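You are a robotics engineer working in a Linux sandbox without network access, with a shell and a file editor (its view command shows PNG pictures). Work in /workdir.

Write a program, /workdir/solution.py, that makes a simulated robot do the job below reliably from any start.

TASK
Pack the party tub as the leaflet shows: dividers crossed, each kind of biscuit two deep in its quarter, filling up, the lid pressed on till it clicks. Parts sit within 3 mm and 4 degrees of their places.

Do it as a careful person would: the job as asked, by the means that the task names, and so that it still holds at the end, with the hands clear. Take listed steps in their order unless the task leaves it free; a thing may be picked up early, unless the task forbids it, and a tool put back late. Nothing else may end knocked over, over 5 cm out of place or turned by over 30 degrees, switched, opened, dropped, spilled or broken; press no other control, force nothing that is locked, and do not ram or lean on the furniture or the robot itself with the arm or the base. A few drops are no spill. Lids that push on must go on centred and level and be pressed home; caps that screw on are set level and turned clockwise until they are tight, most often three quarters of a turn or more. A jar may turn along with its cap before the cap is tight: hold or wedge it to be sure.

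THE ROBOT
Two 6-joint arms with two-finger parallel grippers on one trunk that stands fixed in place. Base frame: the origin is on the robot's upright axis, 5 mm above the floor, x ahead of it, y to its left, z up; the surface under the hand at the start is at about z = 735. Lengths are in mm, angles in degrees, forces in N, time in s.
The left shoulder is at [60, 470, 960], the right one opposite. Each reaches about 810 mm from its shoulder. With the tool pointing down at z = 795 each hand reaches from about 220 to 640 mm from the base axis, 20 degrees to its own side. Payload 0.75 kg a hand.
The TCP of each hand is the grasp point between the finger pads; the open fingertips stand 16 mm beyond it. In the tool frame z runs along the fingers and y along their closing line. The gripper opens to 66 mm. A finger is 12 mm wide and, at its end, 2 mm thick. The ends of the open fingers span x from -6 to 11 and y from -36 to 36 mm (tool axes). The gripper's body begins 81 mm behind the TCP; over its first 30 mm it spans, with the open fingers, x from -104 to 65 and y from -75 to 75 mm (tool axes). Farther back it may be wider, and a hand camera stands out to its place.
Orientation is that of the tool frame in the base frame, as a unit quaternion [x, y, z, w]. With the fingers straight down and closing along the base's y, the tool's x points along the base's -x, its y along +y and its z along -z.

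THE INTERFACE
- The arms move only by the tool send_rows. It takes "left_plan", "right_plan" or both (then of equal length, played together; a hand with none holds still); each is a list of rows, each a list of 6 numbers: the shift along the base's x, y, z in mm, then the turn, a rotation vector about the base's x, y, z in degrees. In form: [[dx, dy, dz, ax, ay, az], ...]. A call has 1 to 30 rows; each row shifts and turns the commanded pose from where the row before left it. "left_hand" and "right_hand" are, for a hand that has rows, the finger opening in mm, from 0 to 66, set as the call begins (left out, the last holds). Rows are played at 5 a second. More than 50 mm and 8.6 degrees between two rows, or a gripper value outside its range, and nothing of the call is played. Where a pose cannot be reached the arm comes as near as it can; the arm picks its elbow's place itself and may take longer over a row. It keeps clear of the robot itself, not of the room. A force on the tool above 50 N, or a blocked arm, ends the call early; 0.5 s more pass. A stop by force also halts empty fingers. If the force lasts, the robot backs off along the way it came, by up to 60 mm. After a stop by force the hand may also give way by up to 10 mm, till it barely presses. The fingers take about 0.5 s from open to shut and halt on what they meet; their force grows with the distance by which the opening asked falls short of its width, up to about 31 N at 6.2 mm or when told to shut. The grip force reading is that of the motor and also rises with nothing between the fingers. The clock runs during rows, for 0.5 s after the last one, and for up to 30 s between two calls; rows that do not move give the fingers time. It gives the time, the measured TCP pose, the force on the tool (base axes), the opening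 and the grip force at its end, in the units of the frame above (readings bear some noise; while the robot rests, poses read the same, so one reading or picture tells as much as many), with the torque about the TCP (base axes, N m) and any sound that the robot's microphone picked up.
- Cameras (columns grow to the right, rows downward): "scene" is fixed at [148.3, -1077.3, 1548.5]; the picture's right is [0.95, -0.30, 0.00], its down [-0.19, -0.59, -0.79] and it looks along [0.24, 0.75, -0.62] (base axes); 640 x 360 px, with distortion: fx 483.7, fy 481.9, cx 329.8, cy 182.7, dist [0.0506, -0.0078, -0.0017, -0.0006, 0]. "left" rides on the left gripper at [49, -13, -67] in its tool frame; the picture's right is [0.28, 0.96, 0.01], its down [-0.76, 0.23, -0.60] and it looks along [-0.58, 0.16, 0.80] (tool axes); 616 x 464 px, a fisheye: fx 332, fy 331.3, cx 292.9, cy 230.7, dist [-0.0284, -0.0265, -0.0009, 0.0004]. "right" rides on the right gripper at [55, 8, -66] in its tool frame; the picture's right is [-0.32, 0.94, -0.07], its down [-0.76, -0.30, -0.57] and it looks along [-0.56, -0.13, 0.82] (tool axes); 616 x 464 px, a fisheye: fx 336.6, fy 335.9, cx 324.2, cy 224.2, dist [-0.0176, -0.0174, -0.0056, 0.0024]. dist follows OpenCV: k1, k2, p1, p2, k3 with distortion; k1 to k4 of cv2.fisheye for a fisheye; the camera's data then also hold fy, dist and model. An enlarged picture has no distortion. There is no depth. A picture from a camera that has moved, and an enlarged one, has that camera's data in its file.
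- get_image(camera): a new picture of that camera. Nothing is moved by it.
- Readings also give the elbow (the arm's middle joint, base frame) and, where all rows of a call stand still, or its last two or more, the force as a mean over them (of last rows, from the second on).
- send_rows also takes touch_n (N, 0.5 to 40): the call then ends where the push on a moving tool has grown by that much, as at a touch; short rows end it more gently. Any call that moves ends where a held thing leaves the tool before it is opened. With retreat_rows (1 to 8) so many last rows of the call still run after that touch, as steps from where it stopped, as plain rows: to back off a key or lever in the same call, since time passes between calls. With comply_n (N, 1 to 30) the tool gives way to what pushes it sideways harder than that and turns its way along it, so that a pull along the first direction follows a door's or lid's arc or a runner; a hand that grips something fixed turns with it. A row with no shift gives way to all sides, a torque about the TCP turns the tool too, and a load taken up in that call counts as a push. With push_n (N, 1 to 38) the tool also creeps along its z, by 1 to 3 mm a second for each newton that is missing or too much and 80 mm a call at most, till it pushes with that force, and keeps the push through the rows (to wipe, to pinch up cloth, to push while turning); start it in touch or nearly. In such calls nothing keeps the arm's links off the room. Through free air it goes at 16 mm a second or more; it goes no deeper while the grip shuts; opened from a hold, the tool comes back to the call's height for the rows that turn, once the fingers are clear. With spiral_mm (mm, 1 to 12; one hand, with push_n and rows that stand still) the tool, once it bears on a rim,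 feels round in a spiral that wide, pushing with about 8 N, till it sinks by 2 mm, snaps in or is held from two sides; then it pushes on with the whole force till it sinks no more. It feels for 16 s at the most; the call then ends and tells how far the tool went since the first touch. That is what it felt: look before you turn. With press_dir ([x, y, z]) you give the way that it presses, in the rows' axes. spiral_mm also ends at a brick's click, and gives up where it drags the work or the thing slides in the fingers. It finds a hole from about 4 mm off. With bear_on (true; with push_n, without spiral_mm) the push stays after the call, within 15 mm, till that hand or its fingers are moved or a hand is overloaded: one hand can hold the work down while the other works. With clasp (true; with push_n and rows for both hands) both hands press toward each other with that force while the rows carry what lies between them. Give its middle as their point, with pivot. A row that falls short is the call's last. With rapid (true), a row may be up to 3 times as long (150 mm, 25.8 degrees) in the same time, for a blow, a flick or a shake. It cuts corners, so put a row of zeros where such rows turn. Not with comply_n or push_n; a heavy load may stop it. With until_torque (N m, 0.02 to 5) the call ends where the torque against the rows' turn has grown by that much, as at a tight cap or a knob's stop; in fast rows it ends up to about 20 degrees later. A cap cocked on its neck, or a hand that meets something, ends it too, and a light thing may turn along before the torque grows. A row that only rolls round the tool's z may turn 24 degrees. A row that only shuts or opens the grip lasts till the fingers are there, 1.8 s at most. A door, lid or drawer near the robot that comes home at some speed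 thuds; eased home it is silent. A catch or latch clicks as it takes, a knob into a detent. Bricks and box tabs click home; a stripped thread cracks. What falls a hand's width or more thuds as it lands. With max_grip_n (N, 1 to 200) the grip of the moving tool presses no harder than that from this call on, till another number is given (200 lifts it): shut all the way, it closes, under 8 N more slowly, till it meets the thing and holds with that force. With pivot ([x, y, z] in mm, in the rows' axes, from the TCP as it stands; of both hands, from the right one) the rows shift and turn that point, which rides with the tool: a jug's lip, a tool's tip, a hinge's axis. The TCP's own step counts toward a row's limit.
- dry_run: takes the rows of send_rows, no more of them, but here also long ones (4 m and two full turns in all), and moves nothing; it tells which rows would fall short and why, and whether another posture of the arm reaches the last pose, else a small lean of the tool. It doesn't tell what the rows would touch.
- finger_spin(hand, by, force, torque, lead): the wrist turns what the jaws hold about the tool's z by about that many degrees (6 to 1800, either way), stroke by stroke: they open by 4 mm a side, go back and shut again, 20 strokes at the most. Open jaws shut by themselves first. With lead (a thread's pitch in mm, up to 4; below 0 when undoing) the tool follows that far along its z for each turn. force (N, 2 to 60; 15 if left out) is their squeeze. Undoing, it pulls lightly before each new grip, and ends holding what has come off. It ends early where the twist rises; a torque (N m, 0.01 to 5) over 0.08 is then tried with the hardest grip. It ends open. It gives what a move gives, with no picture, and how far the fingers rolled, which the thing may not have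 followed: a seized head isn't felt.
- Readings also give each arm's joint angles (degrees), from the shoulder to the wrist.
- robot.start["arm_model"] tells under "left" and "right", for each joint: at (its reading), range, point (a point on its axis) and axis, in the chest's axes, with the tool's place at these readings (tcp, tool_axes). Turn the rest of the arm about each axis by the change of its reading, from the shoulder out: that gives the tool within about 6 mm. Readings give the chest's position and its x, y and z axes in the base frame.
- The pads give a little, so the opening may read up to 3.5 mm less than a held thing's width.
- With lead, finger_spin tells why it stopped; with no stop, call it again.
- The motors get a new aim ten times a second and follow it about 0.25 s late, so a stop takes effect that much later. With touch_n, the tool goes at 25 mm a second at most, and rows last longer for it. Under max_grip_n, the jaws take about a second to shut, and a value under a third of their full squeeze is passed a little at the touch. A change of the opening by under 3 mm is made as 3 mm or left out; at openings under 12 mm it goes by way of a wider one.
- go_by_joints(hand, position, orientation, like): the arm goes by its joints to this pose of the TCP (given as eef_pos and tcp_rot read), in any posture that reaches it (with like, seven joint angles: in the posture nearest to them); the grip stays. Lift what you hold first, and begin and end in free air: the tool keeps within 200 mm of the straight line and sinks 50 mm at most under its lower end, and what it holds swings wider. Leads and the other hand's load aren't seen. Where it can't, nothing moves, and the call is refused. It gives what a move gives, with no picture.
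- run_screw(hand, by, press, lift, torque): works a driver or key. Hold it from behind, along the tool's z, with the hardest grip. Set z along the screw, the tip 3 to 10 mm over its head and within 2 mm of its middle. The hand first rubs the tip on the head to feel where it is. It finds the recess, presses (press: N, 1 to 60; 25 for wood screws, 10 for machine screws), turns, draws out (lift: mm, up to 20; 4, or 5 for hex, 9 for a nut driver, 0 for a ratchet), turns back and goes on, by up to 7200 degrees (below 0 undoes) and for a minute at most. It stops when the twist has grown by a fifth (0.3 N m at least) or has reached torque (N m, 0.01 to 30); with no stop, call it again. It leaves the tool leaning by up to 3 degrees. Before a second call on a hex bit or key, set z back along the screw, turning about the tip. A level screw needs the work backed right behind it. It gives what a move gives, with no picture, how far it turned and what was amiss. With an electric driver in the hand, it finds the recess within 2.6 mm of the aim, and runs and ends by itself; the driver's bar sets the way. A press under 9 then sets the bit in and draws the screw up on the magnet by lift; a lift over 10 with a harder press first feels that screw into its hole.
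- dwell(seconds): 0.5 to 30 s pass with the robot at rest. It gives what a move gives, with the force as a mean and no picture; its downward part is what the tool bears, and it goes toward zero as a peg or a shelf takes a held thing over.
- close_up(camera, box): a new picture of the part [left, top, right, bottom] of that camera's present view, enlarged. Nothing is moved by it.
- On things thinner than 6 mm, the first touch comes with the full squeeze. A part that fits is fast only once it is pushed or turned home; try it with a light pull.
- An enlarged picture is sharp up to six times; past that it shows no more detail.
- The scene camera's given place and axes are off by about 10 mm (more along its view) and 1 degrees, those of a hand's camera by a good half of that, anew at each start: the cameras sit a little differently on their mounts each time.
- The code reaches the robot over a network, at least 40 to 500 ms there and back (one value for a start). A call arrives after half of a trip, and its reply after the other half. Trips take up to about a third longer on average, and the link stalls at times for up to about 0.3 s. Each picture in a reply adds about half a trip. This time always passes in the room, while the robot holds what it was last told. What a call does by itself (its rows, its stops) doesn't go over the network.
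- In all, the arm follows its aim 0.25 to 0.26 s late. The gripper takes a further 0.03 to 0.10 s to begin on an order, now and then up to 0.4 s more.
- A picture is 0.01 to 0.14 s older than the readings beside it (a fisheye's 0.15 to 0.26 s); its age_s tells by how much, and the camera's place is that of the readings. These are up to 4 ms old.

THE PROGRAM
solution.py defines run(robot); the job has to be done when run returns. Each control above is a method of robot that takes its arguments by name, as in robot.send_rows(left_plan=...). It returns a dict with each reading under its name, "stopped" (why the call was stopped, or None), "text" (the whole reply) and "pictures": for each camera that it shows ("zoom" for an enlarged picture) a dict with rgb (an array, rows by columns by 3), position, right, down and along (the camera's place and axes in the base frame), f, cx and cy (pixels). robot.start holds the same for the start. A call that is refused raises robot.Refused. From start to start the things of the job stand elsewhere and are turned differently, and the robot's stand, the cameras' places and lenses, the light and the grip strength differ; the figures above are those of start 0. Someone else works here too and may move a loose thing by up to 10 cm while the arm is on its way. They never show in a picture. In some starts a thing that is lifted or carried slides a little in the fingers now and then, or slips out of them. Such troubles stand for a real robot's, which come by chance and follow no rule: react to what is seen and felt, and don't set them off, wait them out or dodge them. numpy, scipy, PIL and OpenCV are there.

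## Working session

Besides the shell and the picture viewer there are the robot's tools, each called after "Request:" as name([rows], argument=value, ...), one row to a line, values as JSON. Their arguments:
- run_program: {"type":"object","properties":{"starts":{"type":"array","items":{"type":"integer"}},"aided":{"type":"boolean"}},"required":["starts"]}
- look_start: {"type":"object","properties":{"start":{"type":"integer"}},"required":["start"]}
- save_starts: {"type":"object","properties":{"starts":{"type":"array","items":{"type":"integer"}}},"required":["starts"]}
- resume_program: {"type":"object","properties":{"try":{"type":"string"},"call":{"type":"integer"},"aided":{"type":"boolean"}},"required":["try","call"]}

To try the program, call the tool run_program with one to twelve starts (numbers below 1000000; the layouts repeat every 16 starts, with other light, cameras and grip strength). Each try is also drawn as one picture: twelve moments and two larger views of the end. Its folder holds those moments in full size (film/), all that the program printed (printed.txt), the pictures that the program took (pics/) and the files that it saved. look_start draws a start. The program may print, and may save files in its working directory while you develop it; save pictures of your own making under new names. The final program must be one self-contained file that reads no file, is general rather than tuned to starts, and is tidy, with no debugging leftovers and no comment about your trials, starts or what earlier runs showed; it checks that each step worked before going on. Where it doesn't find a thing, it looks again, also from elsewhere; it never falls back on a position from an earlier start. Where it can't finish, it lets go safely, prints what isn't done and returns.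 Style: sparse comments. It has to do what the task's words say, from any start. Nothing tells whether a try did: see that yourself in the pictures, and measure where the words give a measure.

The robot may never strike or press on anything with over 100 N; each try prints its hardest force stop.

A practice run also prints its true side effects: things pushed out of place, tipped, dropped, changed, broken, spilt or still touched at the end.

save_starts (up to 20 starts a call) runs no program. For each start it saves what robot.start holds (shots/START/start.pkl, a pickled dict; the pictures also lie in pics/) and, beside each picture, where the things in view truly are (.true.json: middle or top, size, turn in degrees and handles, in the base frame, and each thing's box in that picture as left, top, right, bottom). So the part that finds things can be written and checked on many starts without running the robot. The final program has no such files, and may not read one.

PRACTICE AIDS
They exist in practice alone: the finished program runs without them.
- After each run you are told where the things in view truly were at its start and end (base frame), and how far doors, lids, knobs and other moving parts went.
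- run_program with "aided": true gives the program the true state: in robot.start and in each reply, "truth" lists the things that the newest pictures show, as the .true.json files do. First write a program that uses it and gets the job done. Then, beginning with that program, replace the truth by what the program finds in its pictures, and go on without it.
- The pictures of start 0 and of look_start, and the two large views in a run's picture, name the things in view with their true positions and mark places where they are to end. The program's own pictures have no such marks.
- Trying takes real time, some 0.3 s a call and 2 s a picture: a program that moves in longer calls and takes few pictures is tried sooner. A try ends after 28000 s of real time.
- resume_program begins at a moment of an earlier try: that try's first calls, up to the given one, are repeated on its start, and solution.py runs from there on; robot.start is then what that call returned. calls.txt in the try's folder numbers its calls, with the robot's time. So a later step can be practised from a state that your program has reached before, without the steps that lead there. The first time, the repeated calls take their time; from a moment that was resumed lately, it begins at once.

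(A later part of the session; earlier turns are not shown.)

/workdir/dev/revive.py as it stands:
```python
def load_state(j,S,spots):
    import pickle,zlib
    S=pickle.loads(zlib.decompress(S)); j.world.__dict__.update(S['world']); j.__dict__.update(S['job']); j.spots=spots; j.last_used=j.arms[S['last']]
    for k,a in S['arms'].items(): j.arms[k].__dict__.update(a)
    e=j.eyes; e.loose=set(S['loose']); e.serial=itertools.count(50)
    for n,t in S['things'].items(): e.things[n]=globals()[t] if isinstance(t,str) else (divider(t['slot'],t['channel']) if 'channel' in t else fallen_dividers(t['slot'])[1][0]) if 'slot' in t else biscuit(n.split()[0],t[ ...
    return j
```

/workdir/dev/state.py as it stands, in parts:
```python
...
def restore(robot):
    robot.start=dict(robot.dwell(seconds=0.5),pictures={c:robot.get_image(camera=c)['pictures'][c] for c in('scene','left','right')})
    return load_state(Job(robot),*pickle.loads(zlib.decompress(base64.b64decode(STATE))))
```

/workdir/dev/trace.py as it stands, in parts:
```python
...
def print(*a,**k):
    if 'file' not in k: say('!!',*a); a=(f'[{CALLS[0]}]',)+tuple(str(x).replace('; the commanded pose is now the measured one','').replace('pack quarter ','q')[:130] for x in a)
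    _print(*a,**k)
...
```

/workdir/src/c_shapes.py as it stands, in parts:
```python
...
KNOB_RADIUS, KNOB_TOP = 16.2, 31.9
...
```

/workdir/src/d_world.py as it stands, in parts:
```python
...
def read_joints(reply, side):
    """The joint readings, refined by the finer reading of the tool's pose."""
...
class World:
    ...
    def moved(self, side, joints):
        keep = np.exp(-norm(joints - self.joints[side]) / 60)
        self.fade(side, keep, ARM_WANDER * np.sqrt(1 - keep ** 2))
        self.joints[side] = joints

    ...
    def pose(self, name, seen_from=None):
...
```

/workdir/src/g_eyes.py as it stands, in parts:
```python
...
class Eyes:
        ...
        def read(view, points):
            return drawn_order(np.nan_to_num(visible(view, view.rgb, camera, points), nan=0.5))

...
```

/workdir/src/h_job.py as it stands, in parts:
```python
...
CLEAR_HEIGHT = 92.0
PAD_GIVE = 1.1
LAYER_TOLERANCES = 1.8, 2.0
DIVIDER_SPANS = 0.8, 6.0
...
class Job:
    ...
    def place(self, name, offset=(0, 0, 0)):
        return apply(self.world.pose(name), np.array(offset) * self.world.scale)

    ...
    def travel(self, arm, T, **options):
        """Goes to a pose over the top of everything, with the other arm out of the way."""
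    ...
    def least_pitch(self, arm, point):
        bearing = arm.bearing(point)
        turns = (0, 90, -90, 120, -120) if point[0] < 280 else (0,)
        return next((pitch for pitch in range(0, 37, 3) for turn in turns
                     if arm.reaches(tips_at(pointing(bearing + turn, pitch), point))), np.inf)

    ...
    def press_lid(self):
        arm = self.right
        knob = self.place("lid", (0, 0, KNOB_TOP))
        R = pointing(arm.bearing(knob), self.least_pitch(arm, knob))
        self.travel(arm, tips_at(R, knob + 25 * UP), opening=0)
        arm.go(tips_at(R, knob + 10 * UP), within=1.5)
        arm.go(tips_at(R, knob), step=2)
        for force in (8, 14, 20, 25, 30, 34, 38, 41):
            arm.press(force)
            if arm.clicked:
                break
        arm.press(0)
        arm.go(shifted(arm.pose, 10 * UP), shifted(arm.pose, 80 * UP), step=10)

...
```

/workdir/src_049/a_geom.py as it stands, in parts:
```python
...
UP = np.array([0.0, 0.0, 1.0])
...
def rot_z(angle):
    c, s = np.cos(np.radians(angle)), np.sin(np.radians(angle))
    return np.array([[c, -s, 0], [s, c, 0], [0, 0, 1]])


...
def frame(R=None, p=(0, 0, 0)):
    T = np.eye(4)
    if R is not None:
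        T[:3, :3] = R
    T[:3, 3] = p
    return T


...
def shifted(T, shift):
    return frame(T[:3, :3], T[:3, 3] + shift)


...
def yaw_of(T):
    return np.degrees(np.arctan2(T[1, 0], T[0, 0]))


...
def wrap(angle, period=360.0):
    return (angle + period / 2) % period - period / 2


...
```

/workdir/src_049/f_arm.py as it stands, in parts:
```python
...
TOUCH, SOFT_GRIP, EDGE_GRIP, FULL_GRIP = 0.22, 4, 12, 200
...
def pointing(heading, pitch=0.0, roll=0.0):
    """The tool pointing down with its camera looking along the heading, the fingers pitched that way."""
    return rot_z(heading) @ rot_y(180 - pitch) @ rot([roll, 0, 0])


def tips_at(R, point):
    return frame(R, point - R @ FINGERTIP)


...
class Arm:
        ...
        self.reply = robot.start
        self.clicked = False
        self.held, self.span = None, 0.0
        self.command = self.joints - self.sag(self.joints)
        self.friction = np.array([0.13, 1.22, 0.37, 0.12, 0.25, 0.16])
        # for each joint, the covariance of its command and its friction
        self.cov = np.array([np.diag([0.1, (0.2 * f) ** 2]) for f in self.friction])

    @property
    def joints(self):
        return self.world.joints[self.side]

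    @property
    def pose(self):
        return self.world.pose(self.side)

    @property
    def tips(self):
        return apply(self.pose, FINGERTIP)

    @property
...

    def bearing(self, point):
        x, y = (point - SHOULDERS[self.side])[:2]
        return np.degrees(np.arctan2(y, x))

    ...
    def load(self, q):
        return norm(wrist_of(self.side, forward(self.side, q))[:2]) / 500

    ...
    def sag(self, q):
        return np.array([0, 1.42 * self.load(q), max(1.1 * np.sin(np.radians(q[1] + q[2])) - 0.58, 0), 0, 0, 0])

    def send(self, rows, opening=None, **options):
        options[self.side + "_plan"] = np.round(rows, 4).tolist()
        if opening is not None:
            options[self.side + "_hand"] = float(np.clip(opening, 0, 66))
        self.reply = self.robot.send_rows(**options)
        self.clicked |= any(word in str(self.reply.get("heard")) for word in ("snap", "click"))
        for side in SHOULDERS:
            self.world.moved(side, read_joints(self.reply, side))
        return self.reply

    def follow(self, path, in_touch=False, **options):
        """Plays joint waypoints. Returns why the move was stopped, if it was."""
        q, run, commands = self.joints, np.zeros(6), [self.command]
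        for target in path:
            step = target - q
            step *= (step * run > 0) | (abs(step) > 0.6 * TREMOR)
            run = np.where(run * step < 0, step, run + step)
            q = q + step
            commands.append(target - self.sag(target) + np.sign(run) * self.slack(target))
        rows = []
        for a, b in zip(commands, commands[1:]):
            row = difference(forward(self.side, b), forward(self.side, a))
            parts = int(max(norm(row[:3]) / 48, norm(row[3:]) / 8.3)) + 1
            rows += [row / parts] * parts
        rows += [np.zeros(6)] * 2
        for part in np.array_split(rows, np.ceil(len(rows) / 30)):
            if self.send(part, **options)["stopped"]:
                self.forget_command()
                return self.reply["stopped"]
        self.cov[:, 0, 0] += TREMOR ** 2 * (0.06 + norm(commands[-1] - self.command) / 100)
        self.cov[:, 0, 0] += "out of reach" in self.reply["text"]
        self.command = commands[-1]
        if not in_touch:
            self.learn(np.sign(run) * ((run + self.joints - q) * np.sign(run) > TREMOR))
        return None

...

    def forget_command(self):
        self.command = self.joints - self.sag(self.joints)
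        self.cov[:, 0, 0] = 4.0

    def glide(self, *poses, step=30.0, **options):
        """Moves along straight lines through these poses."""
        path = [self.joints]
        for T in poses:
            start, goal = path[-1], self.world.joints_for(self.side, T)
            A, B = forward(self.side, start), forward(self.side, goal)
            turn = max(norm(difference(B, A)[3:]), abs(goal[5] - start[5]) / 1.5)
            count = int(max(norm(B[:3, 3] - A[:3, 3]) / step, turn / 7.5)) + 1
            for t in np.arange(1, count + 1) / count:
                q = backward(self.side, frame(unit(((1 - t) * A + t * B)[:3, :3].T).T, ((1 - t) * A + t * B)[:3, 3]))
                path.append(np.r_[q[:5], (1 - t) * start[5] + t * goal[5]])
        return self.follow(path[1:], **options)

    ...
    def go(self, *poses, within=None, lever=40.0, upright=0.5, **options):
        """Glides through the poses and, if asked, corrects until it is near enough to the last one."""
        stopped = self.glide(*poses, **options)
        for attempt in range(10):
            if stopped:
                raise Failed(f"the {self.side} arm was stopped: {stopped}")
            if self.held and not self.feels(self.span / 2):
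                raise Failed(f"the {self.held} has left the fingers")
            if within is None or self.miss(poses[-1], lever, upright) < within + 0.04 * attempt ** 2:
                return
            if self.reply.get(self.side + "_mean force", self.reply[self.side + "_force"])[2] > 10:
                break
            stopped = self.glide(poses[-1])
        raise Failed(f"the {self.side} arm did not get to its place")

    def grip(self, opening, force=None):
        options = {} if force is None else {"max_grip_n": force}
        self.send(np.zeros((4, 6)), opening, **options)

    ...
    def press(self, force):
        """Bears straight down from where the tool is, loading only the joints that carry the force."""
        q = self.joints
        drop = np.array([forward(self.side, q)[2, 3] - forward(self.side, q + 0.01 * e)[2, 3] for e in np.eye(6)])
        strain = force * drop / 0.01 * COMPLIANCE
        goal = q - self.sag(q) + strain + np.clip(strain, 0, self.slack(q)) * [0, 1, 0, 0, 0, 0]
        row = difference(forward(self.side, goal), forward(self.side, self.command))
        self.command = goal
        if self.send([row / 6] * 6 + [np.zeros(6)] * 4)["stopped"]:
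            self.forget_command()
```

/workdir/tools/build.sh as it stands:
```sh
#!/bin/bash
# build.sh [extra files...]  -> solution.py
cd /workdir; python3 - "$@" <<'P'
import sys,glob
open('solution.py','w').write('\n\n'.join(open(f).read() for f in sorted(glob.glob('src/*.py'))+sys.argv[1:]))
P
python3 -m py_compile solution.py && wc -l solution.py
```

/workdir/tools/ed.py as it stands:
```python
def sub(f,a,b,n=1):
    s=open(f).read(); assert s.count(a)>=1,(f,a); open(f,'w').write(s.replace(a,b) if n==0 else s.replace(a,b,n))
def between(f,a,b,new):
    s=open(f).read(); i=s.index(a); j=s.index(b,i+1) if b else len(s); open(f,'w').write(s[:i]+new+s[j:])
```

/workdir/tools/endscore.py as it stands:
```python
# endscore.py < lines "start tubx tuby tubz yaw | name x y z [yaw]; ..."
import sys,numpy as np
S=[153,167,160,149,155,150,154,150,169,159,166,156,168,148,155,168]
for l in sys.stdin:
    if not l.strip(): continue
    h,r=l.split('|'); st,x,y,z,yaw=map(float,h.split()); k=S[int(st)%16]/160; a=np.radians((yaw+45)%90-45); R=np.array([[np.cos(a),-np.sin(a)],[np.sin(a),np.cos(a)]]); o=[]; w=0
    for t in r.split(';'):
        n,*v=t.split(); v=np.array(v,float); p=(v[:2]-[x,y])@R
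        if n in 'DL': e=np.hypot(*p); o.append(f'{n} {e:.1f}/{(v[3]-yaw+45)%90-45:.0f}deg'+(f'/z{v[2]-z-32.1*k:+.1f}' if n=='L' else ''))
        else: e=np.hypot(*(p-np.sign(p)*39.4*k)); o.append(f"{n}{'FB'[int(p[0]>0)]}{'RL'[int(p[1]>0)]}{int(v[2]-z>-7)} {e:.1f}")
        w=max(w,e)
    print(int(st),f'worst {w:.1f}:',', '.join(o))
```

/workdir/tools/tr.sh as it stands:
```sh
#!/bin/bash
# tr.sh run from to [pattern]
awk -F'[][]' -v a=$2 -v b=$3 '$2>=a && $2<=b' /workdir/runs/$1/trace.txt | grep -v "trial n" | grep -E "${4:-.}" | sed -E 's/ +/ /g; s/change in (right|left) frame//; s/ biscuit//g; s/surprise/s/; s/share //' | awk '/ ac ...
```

View /workdir/runs/050_start130/film.png

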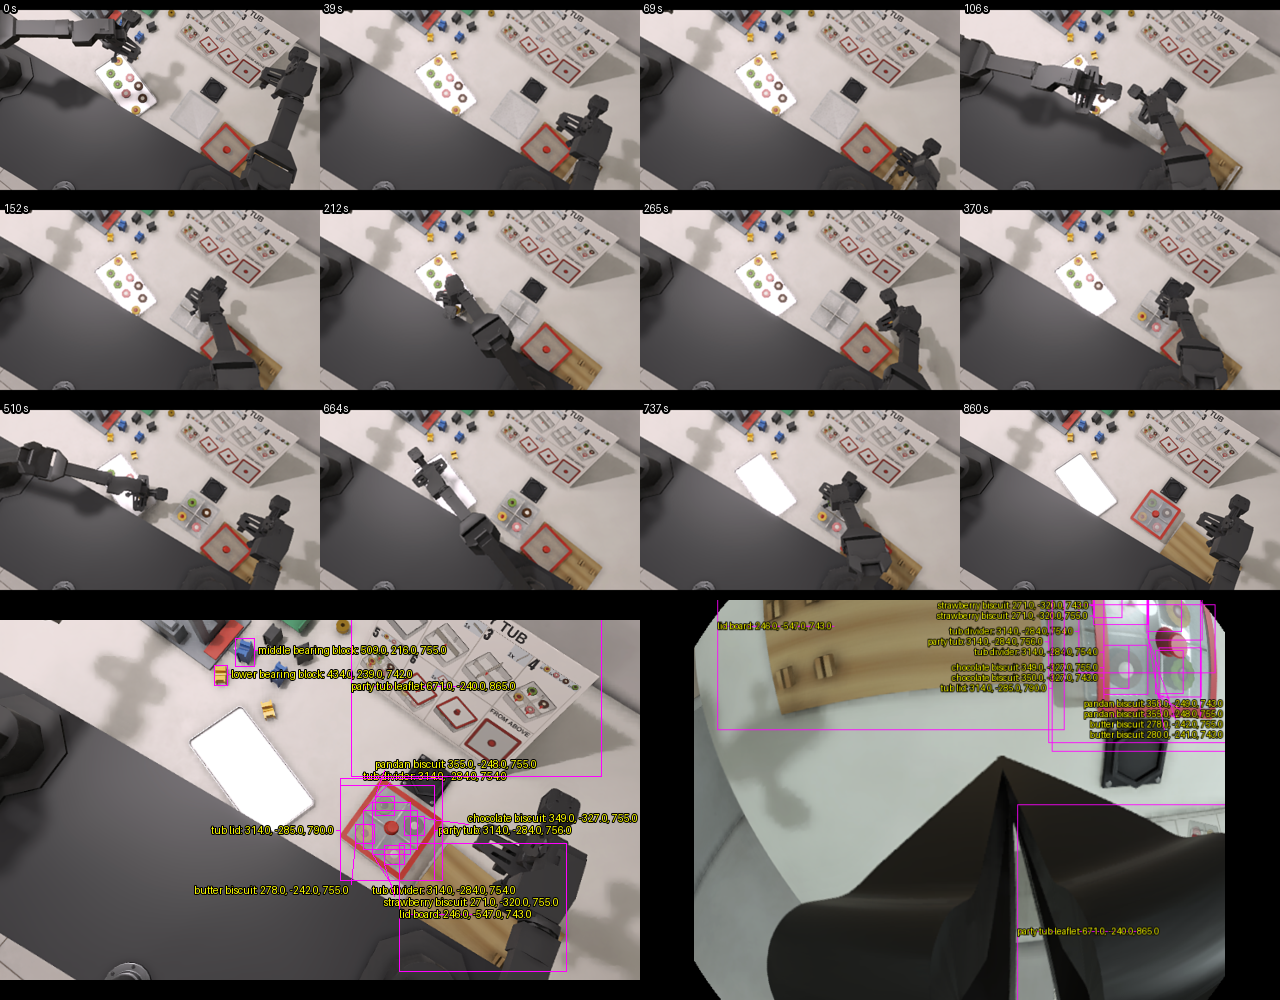

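```bash
cd /workdir
cat tools/resume.py; python3 - <<'P'
import pickle
S=pickle.load(open('/workdir/runs/050_start130/snaps.pkl','rb')); print([k for k in S if isinstance(k,int) and k>495])
P
tools/tr.sh 050_start130 496 540 | cut -c1-150
```

```text
import sys,base64,pickle,zlib
run,call=sys.argv[1],int(sys.argv[2]); S=pickle.load(open(f'/workdir/runs/{run}/snaps.pkl','rb'))
open('/workdir/dev/state.py','w').write(open('/workdir/dev/revive.py').read()+f'''
import pickle,base64,zlib
STATE={base64.b64encode(zlib.compress(pickle.dumps((S[call],S['spots']))))!r}
def restore(robot):
    robot.start=dict(robot.dwell(seconds=0.5),pictures={{c:robot.get_image(camera=c)['pictures'][c] for c in('scene','left','right')}})
    return load_state(Job(robot),*pickle.loads(zlib.decompress(base64.b64decode(STATE))))
''')
S=pickle.loads(zlib.decompress(S[call])); print(S['job']['stacks'],S['loose'],[a['held'] for a in S['arms'].values()])
[496, 497, 501, 502, 503, 504, 505, 507, 508, 511, 513, 515, 516, 517, 518, 524, 525]

[496] go right calls 2 err [-0.2 -0.6 -0.3 -0.1 0.0 -0.1] F [-3.31, -2.92, 4.44]
[497] fit right pandan 3 n28/34 0.82 s 0.1 =>  [ 0.0 0.0 -0.1 -0.0 0.0 -0.0] k 0.994
[497] held pandan 3 True slide [ 0.0 0.0 -0.0 -0.0 -0.0 -0.0]
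[497] fit right tub n164/178 0.92 s 0.5 =>  [0.1 0.3 0.1 0.1 0.0 0.1] k 0.994
[499] go right calls 2 err [-0.3 0.1 0.8 0.0 -0.1 -0.0] F [-5.04, -4.67, 4.59]
[499] PLACE pa r L 1 [-0.3 0.1 4.4] tilt 1 pitch 0 room 3.2 toolx [-1.0 0.0]
[500] grip 46.4 -> 46.0 0.0
[501] == check_quarter 3
[501] == look_into_tub right
[503] fit right tub n42/43 0.98 s 1.1 =>  [-0.5 -0.2 0.5 0.0 -0.3 0.1] k 0.994
[503] fit right lower divider n27/29 0.93 s 1.7 =>  [ 0.4 0.2 -0.4 -0.0 -0.1 -0.1] k 0.994
[503] fit right upper divider n19/19 1.00 s 0.5 =>  [ 0.0 -0.0 -0.0 0.0 0.0 0.0] k 0.994
[503] fit right butter 1 n19/26 0.73 s 0.7 =>  [ 0.0 -0.1 0.1 0.1 0.1 0.0] k 0.994
[503] fit right strawberry 2 n0/0 0.00 s 0.0
[503] fit right chocolate 4 n41/42 0.98 s 0.2 =>  [-0.0 -0.0 -0.0 -0.0 -0.0 -0.0] k 0.994
[503] fit right pandan 3 n40/42 0.95 s 0.8 =>  [ 1.2 1.5 -0.1 0.1 0.1 -0.0] k 0.994
[503] TUB est bu [-0.5 -0.2]; st [ 0.0 -0.0]?; ch [-0.2 -0.3]; pa [-1.9 0.3] | true 
[503] == close_tub
[503] == fetch_lid
[503] == pack_biscuits
[503] == take_lid
[503] == locate right lid
[505] fit right lid n80/80 1.00 s 1.7 =>  [ 1.4 1.4 -0.4 -0.2 0.3 0.3] k 0.994
[507] go right calls 2 err [-1.3 0.1 -2.0 -0.1 0.2 -0.3] F [-9.16, -1.19, 5.33]
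[508] fit right lid n58/58 1.00 s 1.3 =>  [-0.7 1.3 -0.1 -0.2 0.0 0.1] k 0.994
[509] go right calls 1 err [ 0.5 -0.2 0.7 -0.1 -0.1 -0.1] F [3.31, -1.02, 7.87]
[510] go right calls 1 err [ 0.2 -0.1 -0.3 0.0 0.1 0.2] F [4.35, -0.21, 8.19]
[511] grip 0.0 200 -> 24.8 25.4
[511] close_on lid tips in thing [-0.0 -0.4 15.5] pitch 0 depth 16.2 F 25.4
[511] == note_hold right lid
[513] == set_lid
[513] == hover right
[515] go right calls 2 err [ 0.7 0.4 -0.1 0.1 0.0 -0.3] F [8.65, 7.11, -5.86]
[516] fit right lid n37/40 0.93 s 0.9 =>  [-0.2 0.0 0.5 0.2 -0.4 0.2] k 0.994
[516] held lid True slide [-0.0 0.0 0.0 0.0 -0.0 0.0]
[516] fit right tub n143/175 0.82 s 0.3 =>  [-0.2 -0.4 0.0 -0.0 0.0 -0.0] k 0.994
[516] == hover right
[517] go right calls 1 err [-0.3 -0.9 -0.4 0.1 0.0 0.1] F [1.2, 1.81, 5.57]
[518] fit right lid n37/40 0.93 s 0.3 =>  [-0.0 0.0 0.0 0.0 -0.0 -0.0] k 0.994
[518] held lid True slide [-0.0 0.0 0.0 0.0 -0.1 0.0]
[518] fit right tub n118/146 0.81 s 0.4 =>  [-0.0 0.4 -0.1 -0.0 -0.0 -0.0] k 0.994
[520] go right calls 2 err [-0.1 -0.4 -0.2 -0.2 0.1 0.0] F [2.28, 0.52, -5.86]
[522] grip 42.8 -> 42.8 0.2
[525] fit right lid n56/70 0.80 s 0.2 =>  [ 0.0 -0.2 0.6 -0.2 0.2 0.3] k 0.994
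[525] fit right tub n173/188 0.92 s 0.2 =>  [-0.2 -0.1 -0.2 0.0 -0.0 -0.1] k 0.994
[525] LID est True [-0.2 -0.2 1.3 0.0 0.2 -0.4] | true
[525] == press_lid
[527] go right calls 1 err [-0.3 -0.6 -0.2 0.0 0.0 0.1] F [0.96, 0.71, 5.28]
[538] SOUND heard snap
```

```bash
cd /workdir && cat dev/revive.py && python3 tools/resume.py 050_start130 525 && cat > dev/x.py <<'P'
def show(robot,tag):
    r=robot.get_image(camera='scene'); T={t['name']:t for t in r.get('truth') or []}
    print(tag,*[(T[a]['centre'],T[a]['foot_top_z'],T[a]['yaw'],T[a]['tilt']) for a in ('party tub','tub lid') if a in T])
def run(robot):
    j=restore(robot); arm=j.right; w=j.world
    arm.send(np.zeros((1,6))); arm.forget_command()
    show(robot,'end')
    hold=tips_at(pointing(0),16*w.scale*UP); B=frame(rot_z(wrap(yaw_of(w.pose('tub')),90)),w.pose('lid')[:3,3])
    g=lambda h: shifted(B@hold,h*UP)
    j.travel(arm,g(60),within=2,opening=46); arm.go(g(22),within=2); arm.go(g(0),within=1.3,step=6); arm.grip(0,FULL_GRIP)
    show(robot,'gripped')
    arm.glide(g(20),step=3); print(arm.reply.get('heard'),arm.reply['right_force'])
    show(robot,'lifted')
P
tools/build.sh dev/state.py dev/x.py dev/trace.py
```

```text
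def load_state(j,S,spots):
    import pickle,zlib
    S=pickle.loads(zlib.decompress(S)); j.world.__dict__.update(S['world']); j.__dict__.update(S['job']); j.spots=spots; j.last_used=j.arms[S['last']]
    for k,a in S['arms'].items(): j.arms[k].__dict__.update(a)
    e=j.eyes; e.loose=set(S['loose']); e.serial=itertools.count(50)
    for n,t in S['things'].items(): e.things[n]=globals()[t] if isinstance(t,str) else (divider(t['slot'],t['channel']) if 'channel' in t else fallen_dividers(t['slot'])[1][0]) if 'slot' in t else biscuit(n.split()[0],t['channel'],squash=np.diag([GIRTHS.get(n.split()[0],1)]*2+[1])-t['stretch'] if 'stretch' in t else 0)
    return j
[['butter biscuit 8', 'butter biscuit 1'], ['strawberry biscuit 7', 'strawberry biscuit 2'], ['chocolate biscuit 6', 'chocolate biscuit 4'], ['pandan biscuit 5', 'pandan biscuit 3']] set() [None, None]
2637 solution.py
```

Request:
resume_program(try="050_start130", call=539, aided=true)

```text
start 130: the program ran to its end; ended at 877 s after 16 calls; force stops 0; side effects: tub lid is still touched; picture: runs/051_start130/film.png
truly, at the start (base frame, mm): party tub middle [314.0, -282.0, 756.0], turned -96.0 degrees; tub divider middle [251.0, -602.0, 758.0], turned 170.0 degrees; tub divider middle [228.0, -672.0, 758.0], turned 171.0 degrees; pandan biscuit middle [259.0, 87.0, 743.0], turned -112.0 degrees; pandan biscuit middle [286.0, 142.0, 743.0], turned -69.0 degrees; chocolate biscuit middle [300.0, 1.0, 743.0], turned -131.0 degrees; chocolate biscuit middle [261.0, -45.0, 743.0], turned -129.0 degrees; strawberry biscuit middle [242.0, 31.0, 743.0], turned 127.0 degrees; strawberry biscuit middle [313.0, 56.0, 743.0], turned -144.0 degrees; butter biscuit middle [353.0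, 145.0, 743.0], turned 74.0 degrees; butter biscuit middle [199.0, -48.0, 743.0], turned 100.0 degrees; tub lid middle [252.0, -474.0, 757.0], turned -107.0 degrees; lower bearing block middle [417.0, 98.0, 742.0], turned -45.0 degrees; biscuit tray middle [271.0, 53.0, 738.0], turned -112.0 degrees; middle bearing block middle [501.0, 119.0, 755.0], turned -96.0 degrees; lower bearing block middle [434.0, 239.0, 742.0], turned -59.0 degrees
truly, at the end (base frame, mm): party tub middle [312.0, -286.0, 773.0], turned -96.0 degrees; tub divider middle [311.0, -286.0, 771.0], turned -96.0 degrees; tub divider middle [311.0, -286.0, 771.0], turned 174.0 degrees; pandan biscuit middle [355.0, -252.0, 759.0], turned 156.0 degrees; pandan biscuit middle [353.0, -250.0, 771.0], turned -4.0 degrees; chocolate biscuit middle [346.0, -329.0, 772.0], turned -131.0 degrees; chocolate biscuit middle [347.0, -329.0, 760.0], turned 171.0 degrees; strawberry biscuit middle [268.0, -321.0, 761.0], turned -55.0 degrees; strawberry biscuit middle [269.0, -321.0, 773.0], turned -100.0 degrees; butter biscuit middle [276.0, -243.0, 771.0], turned -3.0 degrees; butter biscuit middle [278.0, -242.0, 759.0], turned -105.0 degrees; tub lid middle [312.0, -286.0, 807.0], turned -96.0 degrees; lid board middle [246.0, -547.0, 743.0], turned -99.0 degrees; handwheel roller middle [504.0, 661.0, 771.0], turned -44.0 degrees; party tub leaflet middle [671.0, -240.0, 865.0], turned -97.0 degrees; biscuit tray middle [271.0, 53.0, 738.0], turned -112.0 degrees
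[6] end ([314.0, -284.0, 756.0], [733.0, 780.0], -96.0, 0) ([314.0, -285.0, 790.0], [774.0, 806.0], -96.0, 0)
[14] gripped ([314.0, -284.0, 756.0], [733.0, 780.0], -96.0, 0) ([314.0, -285.0, 790.0], [774.0, 806.0], -96.0, 0)
[15] None [-1.8, -1.6, -14.4]
[16] lifted ([312.0, -286.0, 773.0], [748.0, 799.0], -96.0, 1) ([312.0, -286.0, 807.0], [789.0, 825.0], -96.0, 1)
```

```bash
cd /workdir; python3 - <<'P'
import pickle,glob,numpy as np
out=[]
for d in sorted(glob.glob('runs/0[345][0-9]*')):
    try: L=pickle.load(open(d+'/log.pkl','rb'))
    except Exception: continue
    i=[n for n,(_,_,r) in enumerate(L) if 'snap' in str(r.get('heard'))]
    if not i or i[-1]==0: continue
    i=i[-1]; j=i
    def isp(n):
        p=np.array(L[n][1].get('right_plan',[[0]*6])); return len(p)==10 and abs(p[6:]).max()==0 and abs(p[0]-p[5]).max()<1e-3
    while isp(j-1): j-=1
    F=[L[n][2].get('right_mean force',L[n][2]['right_force'])[2] for n in range(j-1,i+1)]
    p=L[i][2]['right_eef_pos']; s=int(d.split('start')[1])
    out.append((s%16,f"{s} r{np.hypot(p[0]-60,p[1]+470):.0f} n{i-j+1} "+'/'.join(f'{f:.0f}' for f in F[-3:])))
for l in range(16): print(l,' | '.join(o for a,o in out if a==l))
P
```

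```text
0 64 r526 n4 16/20/24 | 80 r524 n7 26/29/33 | 128 r526 n5 19/22/24
1 65 r369 n6 26/28/28 | 81 r367 n4 14/19/20 | 129 r363 n5 19/23/26
2 34 r317 n5 17/24/29 | 82 r317 n6 22/25/28 | 130 r319 n10 30/1/-10
3 67 r558 n4 15/20/24 | 131 r560 n4 14/21/21
4 52 r567 n4 20/24/28 | 68 r567 n3 9/14/22 | 132 r565 n4 16/20/21
5 37 r567 n6 24/28/29 | 69 r573 n2 5/4/12 | 37 r566 n4 16/21/25 | 85 r566 n5 16/21/23 | 133 r567 n5 23/21/23
6 70 r350 n8 27/30/28 | 134 r354 n2 8/7/13
7 71 r385 n2 4/5/12 | 71 r390 n2 5/4/13 | 135 r383 n6 23/24/28
8 56 r499 n2 5/4/13 | 56 r500 n2 6/7/14 | 72 r500 n5 22/24/27 | 88 r500 n6 23/25/29 | 120 r501 n6 24/26/31
9 73 r434 n6 26/29/30 | 89 r433 n3 6/15/17 | 121 r432 n8 28/30/29
10 74 r455 n4 14/19/23 | 90 r452 n6 21/27/30 | 122 r455 n7 23/28/29
11 75 r356 n6 24/28/31 | 91 r356 n6 25/26/31 | 123 r356 n6 24/26/27
12 76 r438 n6 24/26/27 | 92 r438 n6 22/26/26 | 124 r437 n7 25/27/28
13 77 r500 n3 9/16/22 | 93 r502 n8 29/30/31 | 125 r500 n4 9/19/17
14 62 r481 n7 26/28/30 | 78 r480 n6 22/24/27 | 94 r477 n6 23/27/28 | 126 r480 n5 19/25/27
15 63 r461 n5 19/23/25 | 79 r456 n7 27/28/29 | 127 r456 n5 21/23/28
```

```bash
cd /workdir && cat > dev/x.py <<'P'
def tr(r):
    T={t['name']:t for t in r.get('truth') or []}
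    return [T[a]['centre'] for a in ('party tub','tub lid') if a in T]
def run(robot):
    j=restore(robot); arm=j.right; w=j.world
    arm.send(np.zeros((1,6)))
    knob = j.place("lid", (0, 0, KNOB_TOP))
    R = pointing(arm.bearing(knob), j.least_pitch(arm, knob))
    j.travel(arm, tips_at(R, knob + 25 * UP), opening=0)
    arm.go(tips_at(R, knob + 10 * UP), within=1.5)
    arm.go(tips_at(R, knob), step=2)
    for force in range(8,90,6):
        arm.press(force); r=arm.reply; F=r.get('right_mean force',r['right_force'])
        print(force,r['right_eef_pos'],F,r.get('heard'),tr(r)[-1:],r['stopped'])
        if F[2]>45 or r['stopped']: break
    arm.press(0)
    arm.go(shifted(arm.pose, 10 * UP), shifted(arm.pose, 80 * UP), step=10)
P
tools/build.sh dev/state.py dev/x.py dev/trace.py
```

```text
2641 solution.py
```

Request:
resume_program(try="050_start130", call=525, aided=true)

```text
start 130: the program ran to its end; ended at 868 s after 21 calls; force stops 0; side effects: none; picture: runs/052_start130/film.png
truly, at the start (base frame, mm): party tub middle [314.0, -282.0, 756.0], turned -96.0 degrees; tub divider middle [251.0, -602.0, 758.0], turned 170.0 degrees; tub divider middle [228.0, -672.0, 758.0], turned 171.0 degrees; pandan biscuit middle [259.0, 87.0, 743.0], turned -112.0 degrees; pandan biscuit middle [286.0, 142.0, 743.0], turned -69.0 degrees; chocolate biscuit middle [300.0, 1.0, 743.0], turned -131.0 degrees; chocolate biscuit middle [261.0, -45.0, 743.0], turned -129.0 degrees; strawberry biscuit middle [242.0, 31.0, 743.0], turned 127.0 degrees; strawberry biscuit middle [313.0, 56.0, 743.0], turned -144.0 degrees; butter biscuit middle [353.0, 145.0, 743.0], turned 74.0 degrees; butter biscuit middle [199.0, -48.0, 743.0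], turned 100.0 degrees; tub lid middle [252.0, -474.0, 757.0], turned -107.0 degrees; lower bearing block middle [417.0, 98.0, 742.0], turned -45.0 degrees; biscuit tray middle [271.0, 53.0, 738.0], turned -112.0 degrees; middle bearing block middle [501.0, 119.0, 755.0], turned -96.0 degrees; lower bearing block middle [434.0, 239.0, 742.0], turned -59.0 degrees
truly, at the end (base frame, mm): party tub middle [313.0, -285.0, 756.0], turned -96.0 degrees; tub divider middle [313.0, -284.0, 754.0], turned -96.0 degrees; tub divider middle [313.0, -285.0, 754.0], turned 175.0 degrees; pandan biscuit middle [357.0, -250.0, 743.0], turned 156.0 degrees; pandan biscuit middle [354.0, -249.0, 755.0], turned -3.0 degrees; chocolate biscuit middle [348.0, -328.0, 755.0], turned -130.0 degrees; chocolate biscuit middle [348.0, -327.0, 743.0], turned 171.0 degrees; strawberry biscuit middle [270.0, -320.0, 755.0], turned -99.0 degrees; butter biscuit middle [277.0, -242.0, 755.0], turned -3.0 degrees; butter biscuit middle [279.0, -241.0, 743.0], turned -105.0 degrees; tub lid middle [313.0, -285.0, 789.0], turned -96.0 degrees; lid board middle [246.0, -547.0, 743.0], turned -99.0 degrees; handwheel roller middle [504.0, 661.0, 771.0], turned -44.0 degrees; lower bearing block middle [434.0, 239.0, 742.0], turned -59.0 degrees; party tub leaflet middle [671.0, -240.0, 865.0], turned -97.0 degrees; biscuit tray middle [271.0, 53.0, 738.0], turned -112.0 degrees
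[9] 8 [316.3, -280.2, 823.1] [-3.46, -2.33, 2.98] None [[314.0, -284.0, 790.0]] None
[10] 14 [316.0, -280.4, 822.4] [0.26, 0.12, 11.1] None [[314.0, -284.0, 790.0]] None
[11] 20 [315.9, -280.4, 822.2] [-4.35, -3.04, 17.14] None [[314.0, -284.0, 790.0]] None
[12] 26 [316.0, -280.5, 822.1] [-4.28, -2.06, 19.8] None [[314.0, -284.0, 790.0]] None
[13] 32 [316.0, -280.5, 822.0] [-1.12, -0.24, 22.84] None [[314.0, -284.0, 790.0]] None
[14] 38 [315.9, -280.5, 822.0] [-0.63, -0.28, 25.25] None [[314.0, -284.0, 790.0]] None
[15] 44 [315.8, -280.5, 821.9] [-0.24, -1.57, 30.85] None [[314.0, -284.0, 790.0]] None
[16] 50 [315.9, -280.8, 821.8] [-0.94, -1.77, 33.24] snap [[314.0, -284.0, 789.0]] None
[17] 56 [315.4, -281.0, 820.8] [-1.54, -2.38, 33.83] None [[314.0, -284.0, 789.0]] None
[18] 62 [315.3, -281.0, 820.7] [1.24, -0.43, 39.2] None [[313.0, -284.0, 789.0]] None
[19] 68 [315.2, -281.1, 820.7] [4.37, 1.35, 45.09] None [[313.0, -284.0, 789.0]] None
```

```bash
cd /workdir && python3 - <<'P'
exec(open('tools/ed.py').read())
sub('src/f_arm.py','''    def bearing(self, point):''','''    @property
    def push(self):
        return self.reply.get(self.side + "_mean force", self.reply[self.side + "_force"])[2]

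    def bearing(self, point):''')
sub('src/f_arm.py','''            if self.reply.get(self.side + "_mean force", self.reply[self.side + "_force"])[2] > 10:''','''            if self.push > 10:''')
sub('src/h_job.py','''        for force in (8, 14, 20, 25, 30, 34, 38, 41):
            arm.press(force)
            if arm.clicked:
                break''','''        for force in range(10, 90, 5):
            arm.press(force)
            if arm.clicked or arm.push > HARDEST_PRESS or arm.reply["stopped"]:
                break''')
sub('src/h_job.py','''PAD_GIVE = 1.1
''','''HARDEST_PRESS = 43.0
PAD_GIVE = 1.1
''')
P
python3 - <<'P'
import pickle,glob,numpy as np
for d in sorted(glob.glob('/workdir/runs/04[19]*')+glob.glob('/workdir/runs/050*')):
    L=pickle.load(open(d+'/log.pkl','rb'))
    for n,(f,k,r) in enumerate(L):
        if r.get('stopped'):
            s='left' if 'left_plan' in k else 'right'
            if abs(np.array(k[s+'_plan'])).max()==0:
                z=[L[m][2][s+'_eef_pos'][2] for m in range(n-2,n+9) if s+'_eef_pos' in L[m][2]]
                print(d[-12:],n,r['stopped'][:60],np.round(np.array(z)-z[0],1).tolist(),[L[m][2][s+'_opening'] for m in range(n-1,n+3)],[L[m][2][s+'_grip_force'] for m in range(n-1,n+3)],[L[m][2][s+'_force'][2] for m in range(n-1,n+3)])
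P
tools/tr.sh 050_start130 214 236 | cut -c1-130
```

```text
/041_start89 206 stopped in row 4 (right hand): the held thing left the tool; [0.0, 0.3, -0.2, -0.2, -0.2, -0.2, -0.2, -0.2, -0.2, 92.3, 26.0] [42.8, 40.8, 40.8, 40.8] [0.0, 2.4, 2.1, 2.7] [4.1, -0.3, 0.7, 0.8]
/041_start92 160 stopped in row 4 (right hand): the held thing left the tool; [0.0, -0.1, -0.1, -0.1, -0.1, -0.1, -0.1, -0.1, -0.1, 93.0, 63.7] [44.0, 42.0, 42.0, 42.0] [0.0, 2.9, 2.5, 2.9] [4.0, 1.7, 0.4, 0.6]
/041_start94 216 stopped in row 4 (right hand): the held thing left the tool; [0.0, 0.0, 0.6, 0.6, 0.6, 0.6, 0.6, 0.6, 0.6, 89.7, 67.2] [41.0, 38.9, 38.9, 38.9] [0.0, 2.3, 3.1, 2.6] [4.7, -0.1, 0.0, -0.3]
/041_start94 349 stopped in row 2 (right hand): the held thing left the tool; [0.0, 0.0, 0.2, 0.2, 0.2, 0.2, 0.2, 0.2, 0.2, 0.2, 0.2] [39.1, 36.7, 41.8, 38.6] [0.4, 0.0, 0.1, 0.0] [0.7, 1.2, 0.0, -0.4]
049_start122 184 stopped in row 3 (right hand): the held thing left the tool; [0.0, 0.0, -0.1, -0.1, -0.1, -0.1, -0.1, -0.1, -0.1, 66.0, 73.8] [43.1, 40.6, 40.6, 40.4] [0.1, 1.5, 1.2, 1.0] [-5.6, -0.1, -0.1, 0.2]
049_start124 180 stopped in row 4 (right hand): the held thing left the tool; [0.0, 0.2, 1.2, 1.5, 1.5, 1.5, 1.5, 1.5, 1.5, 88.1, 27.3] [44.9, 42.9, 42.9, 42.9] [0.1, 3.7, 2.7, 3.7] [2.3, 1.5, 0.8, 1.1]
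049_start124 351 stopped in row 4 (right hand): the held thing left the tool; [0.0, 0.1, -0.1, -0.1, -0.1, -0.1, -0.1, -0.1, -0.1, 89.2, 63.2] [44.9, 42.9, 42.9, 42.9] [0.1, 3.4, 2.8, 3.7] [3.5, 0.5, 1.1, 0.6]
049_start127 449 stopped in row 4 (right hand): the held thing left the tool; [0.0, 0.0, 0.1, 0.1, 0.1, 0.1, 0.1, 0.1, 0.1, 79.4, 72.6] [44.9, 43.0, 43.0, 43.0] [0.0, 3.4, 3.6, 4.0] [4.3, 0.6, 0.2, -1.3]
050_start130 214 stopped in row 4 (right hand): the held thing left the tool; [0.0, 0.0, -0.1, -0.1, -0.1, -0.1, -0.1, -0.1, -0.1, 68.2, 72.8] [42.6, 40.7, 40.7, 40.7] [0.1, 3.3, 3.1, 2.9] [-7.7, 1.0, 1.4, 0.4]
050_start130 332 stopped in row 3 (right hand): the held thing left the tool; [0.0, -0.9, -0.9, -0.9, -0.9, -0.9, -0.9, -0.9, -0.9, 89.8, 61.2] [42.8, 40.9, 40.9, 40.9] [0.0, 3.2, 2.2, 3.3] [3.2, 2.0, -0.1, 1.2]
050_start130 482 stopped in row 4 (right hand): the held thing left the tool; [0.0, -0.5, -0.4, -0.4, -0.4, -0.4, -0.4, -0.4, -0.4, 75.9, 84.0] [42.8, 40.9, 40.9, 40.9] [0.1, 2.7, 2.9, 2.2] [3.4, 0.0, 0.2, 0.0]

[214] STOPPED stopped in row 4 (right hand): the held thing left the tool; the commanded pose is now the measured one
[214] grip 40.6 200 -> 40.7 3.3
[220] close_on chocolate 6 tips in thing [0.8 3.1 8.5] pitch 1 depth 0.3 F 2.7
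[220] == note_hold right chocolate 6
[221] == deliver_biscuit right
[221] == hover right
[225] go right calls 3 err [-0.7 -0.9 -1.2 -0.1 0.3 0.3] F [-2.08, -0.02, -10.76]
[226] fit right chocolate 6 n35/35 1.00 s 0.5 =>  [ 0.3 -0.1 -0.4 0.1 -0.2 -0.0] k 0.993
[226] held chocolate 6 True slide [ 0.0 -0.0 -0.0 0.0 -0.0 -0.0]
[226] fit right tub n64/72 0.89 s 1.1 =>  [ 0.1 0.0 0.0 0.1 -0.3 -0.0] k 0.993
[229] go right calls 3 err [-0.1 -1.3 0.2 -0.2 -0.0 -0.0] F [-7.09, -4.02, -1.98]
[230] fit right chocolate 6 n35/35 1.00 s 0.2 =>  [ 0.0 -0.0 -0.1 0.0 0.0 -0.0] k 0.993
[230] held chocolate 6 True slide [ 0.0 -0.0 -0.0 0.0 -0.0 -0.0]
[230] fit right tub n79/85 0.93 s 1.1 =>  [ 0.5 0.4 0.1 0.0 0.2 -0.0] k 0.993
[232] go right calls 2 err [ 0.4 -0.5 0.1 -0.1 -0.1 -0.1] F [-6.78, -4.16, -2.16]
[232] PLACE ch r L 0 [ 0.5 -0.4 4.2] tilt 1 pitch 0 room -0.2 toolx [-1.0 0.0]
[233] grip 44.3 -> 44.7 0.0
[234] == check_quarter 2
[234] == look_into_tub right
[236] fit right tub n41/41 1.00 s 0.8 =>  [-0.2 -1.1 -0.0 0.2 -0.1 -0.1] k 0.993
[236] fit right lower divider n32/36 0.89 s 2.0 =>  [ 0.4 -0.0 -0.2 0.1 -0.1 0.1] k 0.993
[236] fit right upper divider n37/38 0.97 s 1.4 =>  [ 0.1 0.3 -0.0 0.0 0.0 0.1] k 0.993
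[236] fit right butter 8 n42/42 1.00 s 0.6 =>  [ 0.1 0.0 -0.2 -0.0 0.1 -0.0] k 0.993
[236] fit right strawberry 7 n12/12 1.00 s 0.4
[236] fit right chocolate 6 n42/42 1.00 s 0.4 =>  [-0.4 0.1 -0.3 0.0 0.1 0.0] k 0.993
[236] TUB est bu [0.9 1.2]; st [-0.6 0.2]?; ch [0.3 0.3] | true 
[236] == fetch_biscuit 3
```

```bash
cd /workdir && python3 - <<'P'
exec(open('tools/ed.py').read())
sub('src/f_arm.py','''            self.world.moved(side, read_joints(self.reply, side))
        return self.reply
''','''            self.world.moved(side, read_joints(self.reply, side))
        if self.reply["stopped"]:
            self.command = self.joints - self.sag(self.joints)
            self.cov[:, 0, 0] = 4.0
        return self.reply
''')
sub('src/f_arm.py','''                self.forget_command()
                return self.reply["stopped"]''','''                return self.reply["stopped"]''')
between('src/f_arm.py','    def forget_command(self)','    def glide(self','')
sub('src/f_arm.py','''        if self.send([row / 6] * 6 + [np.zeros(6)] * 4)["stopped"]:
            self.forget_command()
''','''        self.send([row / 6] * 6 + [np.zeros(6)] * 4)
''')
P
grep -n forget_command src/*.py dev/*.py | head; tools/tr.sh 050_start134 243 270 | cut -c1-130 | grep -v "divider"; grep PLACE runs/050_start134/trace.txt | cut -c1-120
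```

```text
[245] fit right tub n161/177 0.91 s 1.0 =>  [-0.3 -0.7 -0.5 0.4 0.0 0.1] k 0.962
[245] fit right pandan 2 n22/26 0.85 s 0.8 =>  [-2.1 0.9 0.4 -0.2 -0.1 0.0] k 0.962
[247] fit right tub n158/176 0.90 s 0.5 =>  [ 0.1 0.7 -0.0 0.2 -0.0 0.0] k 0.962
[247] fit right pandan 2 n22/26 0.85 s 0.5 =>  [-0.1 0.2 0.3 -0.2 -0.1 0.0] k 0.962
[249] fit right tub n154/174 0.89 s 2.0 =>  [-0.2 3.9 -0.2 0.1 0.0 0.1] k 0.962
[249] fit right pandan 2 n22/26 0.85 s 0.5 =>  [-0.1 0.4 0.2 -0.1 -0.1 0.0] k 0.962
[251] fit right tub n157/174 0.90 s 3.0 =>  [-0.2 6.1 -0.1 0.1 -0.0 0.1] k 0.962
[251] fit right pandan 2 n22/26 0.85 s 0.4 =>  [-0.1 0.5 0.2 -0.1 -0.1 0.0] k 0.962
[252] == check_quarter 2
[252] == look_into_tub right
[254] fit right tub n35/45 0.78 s 2.8 =>  [ 0.3 5.1 0.8 -0.1 -0.2 -0.1] k 0.962
[254] fit right butter 1 n42/42 1.00 s 0.8 =>  [-0.1 0.0 -0.1 0.1 0.0 0.0] k 0.962
[254] fit right strawberry 3 n20/20 1.00 s 0.6 =>  [-0.1 0.0 0.1 0.1 -0.0 0.0] k 0.962
[254] fit right pandan 2 n42/42 1.00 s 0.6 =>  [ 0.9 -1.7 -0.0 0.1 0.0 0.0] k 0.962
[254] TUB est bu [-1.0 -0.1]; st [-1.8 0.1]; pa [ 0.6 -1.8] | true 
[254] == sort_out pandan 2
[254] == drag pandan 2
[256] fit right tub n210/225 0.93 s 2.2 =>  [-0.3 2.2 -0.4 -0.0 0.1 0.1] k 0.962
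[258] go right calls 2 err [-0.7 -0.1 -1.0 -0.1 0.2 -0.0] F [-4.46, -2.02, -1.0]
[261] fit right tub n150/173 0.87 s 1.8 =>  [-1.7 1.8 -0.7 0.5 -0.0 -0.0] k 0.962
[261] fit right pandan 2 n21/25 0.84 s 0.8 =>  [ 0.7 -0.0 0.4 -0.2 -0.2 -0.0] k 0.962
[263] fit right tub n152/171 0.89 s 1.7 =>  [-2.2 2.0 0.1 0.3 0.0 -0.1] k 0.962
[263] fit right pandan 2 n20/25 0.80 s 0.7 =>  [-0.9 1.0 0.3 -0.2 -0.2 -0.0] k 0.962
[265] fit right tub n156/173 0.90 s 1.9 =>  [-1.4 2.8 -0.1 0.0 -0.0 -0.2] k 0.962
[265] fit right pandan 2 n21/25 0.84 s 1.0 =>  [-0.8 0.8 0.2 -0.1 -0.1 0.0] k 0.962
[266] == check_quarter 2
[266] == look_into_tub right
[268] fit right tub n31/46 0.67 s 3.4
[268] fit right tub n31/46 0.67 s 3.4 =>  [-2.7 5.6 0.1 -0.0 -0.3 -0.4] k 0.962
[268] fit right butter 1 n42/42 1.00 s 0.8 =>  [ 0.0 0.0 -0.2 0.0 0.0 0.0] k 0.962
[268] fit right strawberry 3 n22/22 1.00 s 0.7 =>  [-0.0 0.1 0.0 -0.0 0.0 0.0] k 0.962
[268] fit right pandan 2 n42/42 1.00 s 0.3 =>  [-0.2 0.0 -0.2 -0.0 0.0 0.0] k 0.962
[268] TUB est bu [-1.0 -0.1]; st [-1.8 0.1]; pa [0.1 0.2] | true 
[268] == fetch_biscuit 3
[270] fit right chocolate 7 n42/42 1.00 s 1.4 =>  [ 1.0 -1.7 0.4 0.2 0.0 -0.1] k 0.962
[270] fit right strawberry 8 n42/42 1.00 s 1.0 =>  [ 0.6 -0.2 -0.5 0.0 -0.0 0.4] k 0.961
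[270] fit right chocolate 5 n42/42 1.00 s 0.4 =>  [ 0.2 0.1 -0.2 0.0 0.0 -0.2] k 0.961
[270] fit right pandan 4 n34/42 0.81 s 0.4 =>  [ 0.0 -0.0 0.2 0.1 -0.0 -0.2] k 0.961
[270] notice_biscuits -> ['chocolate 7', 'strawberry 8', 'chocolate 5', 'pandan 4']
[270] == take_biscuit chocolate 5 right
[143]    PLACE bu r L 0 [-0.6 -0.6  3.7] tilt 2 pitch 2 room 0.6 toolx [ 0.0 -1.0]
[175]    PLACE st r L 0 [-0.5 -0.2  4.2] tilt 1 pitch 1 room 0.2 toolx [-0.0 -1.0]
[219]    PLACE pa r L 0 [-0.0  0.9  4.7] tilt 4 pitch 3 room 0.8 toolx [-1.0  0.0]
[301]    PLACE ch r L 0 [-0.1  0.8  4.5] tilt 1 pitch 1 room 0.8 toolx [ 0.0 -1.0]
[364]    PLACE bu r L 1 [ 0.2 -0.4  2.2] tilt 0 pitch 0 room 3.1 toolx [ 0.0 -1.0]
[421]    PLACE st r L 1 [-0.0 -0.1  3.2] tilt 0 pitch 0 room 3.1 toolx [-0.0 -1.0]
[454]    PLACE pa r L 1 [-0.3 -0.5  5.1] tilt 4 pitch 3 room 3.6 toolx [-0.0 -1.0]
[511]    PLACE ch r L 1 [-0.7 -0.1  3.7] tilt 1 pitch 0 room 3.8 toolx [-0.0 -1.0]
```

```bash
cd /workdir; python3 -c "
import glob
s=''.join(open(f).read() for f in sorted(glob.glob('src/*.py'))); compile(s,'x','exec'); print('ok', 'HARDEST_PRESS' in s, 'forget_command' in s)"; tools/tr.sh 050_start134 219 244 | cut -c1-130 | grep -v "divider\|butter\|strawberry"; echo; for d in runs/049* runs/050*; do echo -n "${d: -3}:$(grep -c '== drag' $d/trace.txt) "; done; echo; grep -h "TUB est" runs/050*/trace.txt | wc -l
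```

```text
ok True False

[219] go right calls 4 err [ 0.2 0.9 0.5 0.0 -0.1 -0.0] F [-4.8, -4.19, -3.42]
[219] PLACE pa r L 0 [-0.0 0.9 4.7] tilt 4 pitch 3 room 0.8 toolx [-1.0 0.0]
[220] grip 43.1 -> 42.8 0.1
[221] == check_quarter 2
[221] == look_into_tub right
[223] fit right tub n36/44 0.82 s 1.2 =>  [-0.1 -0.1 0.1 0.2 -0.2 -0.0] k 0.963
[223] fit right pandan 2 n42/42 1.00 s 0.8 =>  [-1.8 1.1 -0.5 0.0 0.0 0.0] k 0.963
[223] TUB est bu [-1.0 -0.1]; st [-1.7 0.0]; pa [0.6 2.1] | true 
[223] == sort_out pandan 2
[223] == drag pandan 2
[225] fit right tub n208/223 0.93 s 0.7 =>  [-0.3 -0.0 -0.5 0.0 0.1 0.0] k 0.963
[227] go right calls 2 err [ 0.1 1.0 0.1 0.0 0.1 -0.1] F [7.61, 5.08, -5.59]
[230] fit right tub n164/179 0.92 s 0.8 =>  [-0.1 -0.0 -0.4 0.3 0.1 -0.0] k 0.963
[230] fit right pandan 2 n21/25 0.84 s 0.3 =>  [ 0.0 0.1 0.1 -0.3 -0.2 0.0] k 0.963
[232] fit right tub n160/177 0.90 s 0.4 =>  [ 0.1 -0.2 -0.3 0.1 0.0 0.1] k 0.963
[232] fit right pandan 2 n18/24 0.75 s 0.4 =>  [ 0.1 0.3 0.2 -0.2 -0.2 0.0] k 0.963
[234] fit right tub n157/176 0.89 s 1.4 =>  [ 1.5 -2.3 0.1 0.1 0.0 0.1] k 0.963
[234] fit right pandan 2 n19/24 0.79 s 0.4 =>  [ 0.1 -0.2 0.2 -0.2 -0.1 0.0] k 0.963
[236] fit right tub n157/172 0.91 s 0.6 =>  [ 0.5 0.0 -0.4 0.1 0.0 -0.0] k 0.963
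[236] fit right pandan 2 n18/23 0.78 s 3.1 =>  [ 4.3 -4.8 0.0 -0.1 -0.1 0.0] k 0.963
[237] == check_quarter 2
[237] == look_into_tub right
[239] fit right tub n40/45 0.89 s 1.5 =>  [ 1.0 -1.2 0.9 0.3 -0.1 -0.0] k 0.963
[239] fit right pandan 2 n42/42 1.00 s 1.3 =>  [ 2.4 -3.6 0.3 0.1 -0.0 0.0] k 0.963
[239] TUB est bu [-1.0 -0.1]; st [-1.8 0.1]; pa [ 0.9 -4.3] | true 
[239] == sort_out pandan 2
[239] == drag pandan 2
[241] fit right tub n209/223 0.94 s 1.0 =>  [ 0.1 -0.3 -0.6 -0.0 0.1 0.1] k 0.962
[242] go right calls 1 err [ 0.1 -0.5 -0.2 -0.1 0.1 -0.2] F [1.95, 2.26, 5.17]

120:0 121:0 122:0 123:0 124:0 125:0 126:0 127:0 128:0 129:0 130:0 131:1 132:1 133:4 134:3 135:0 
71
```

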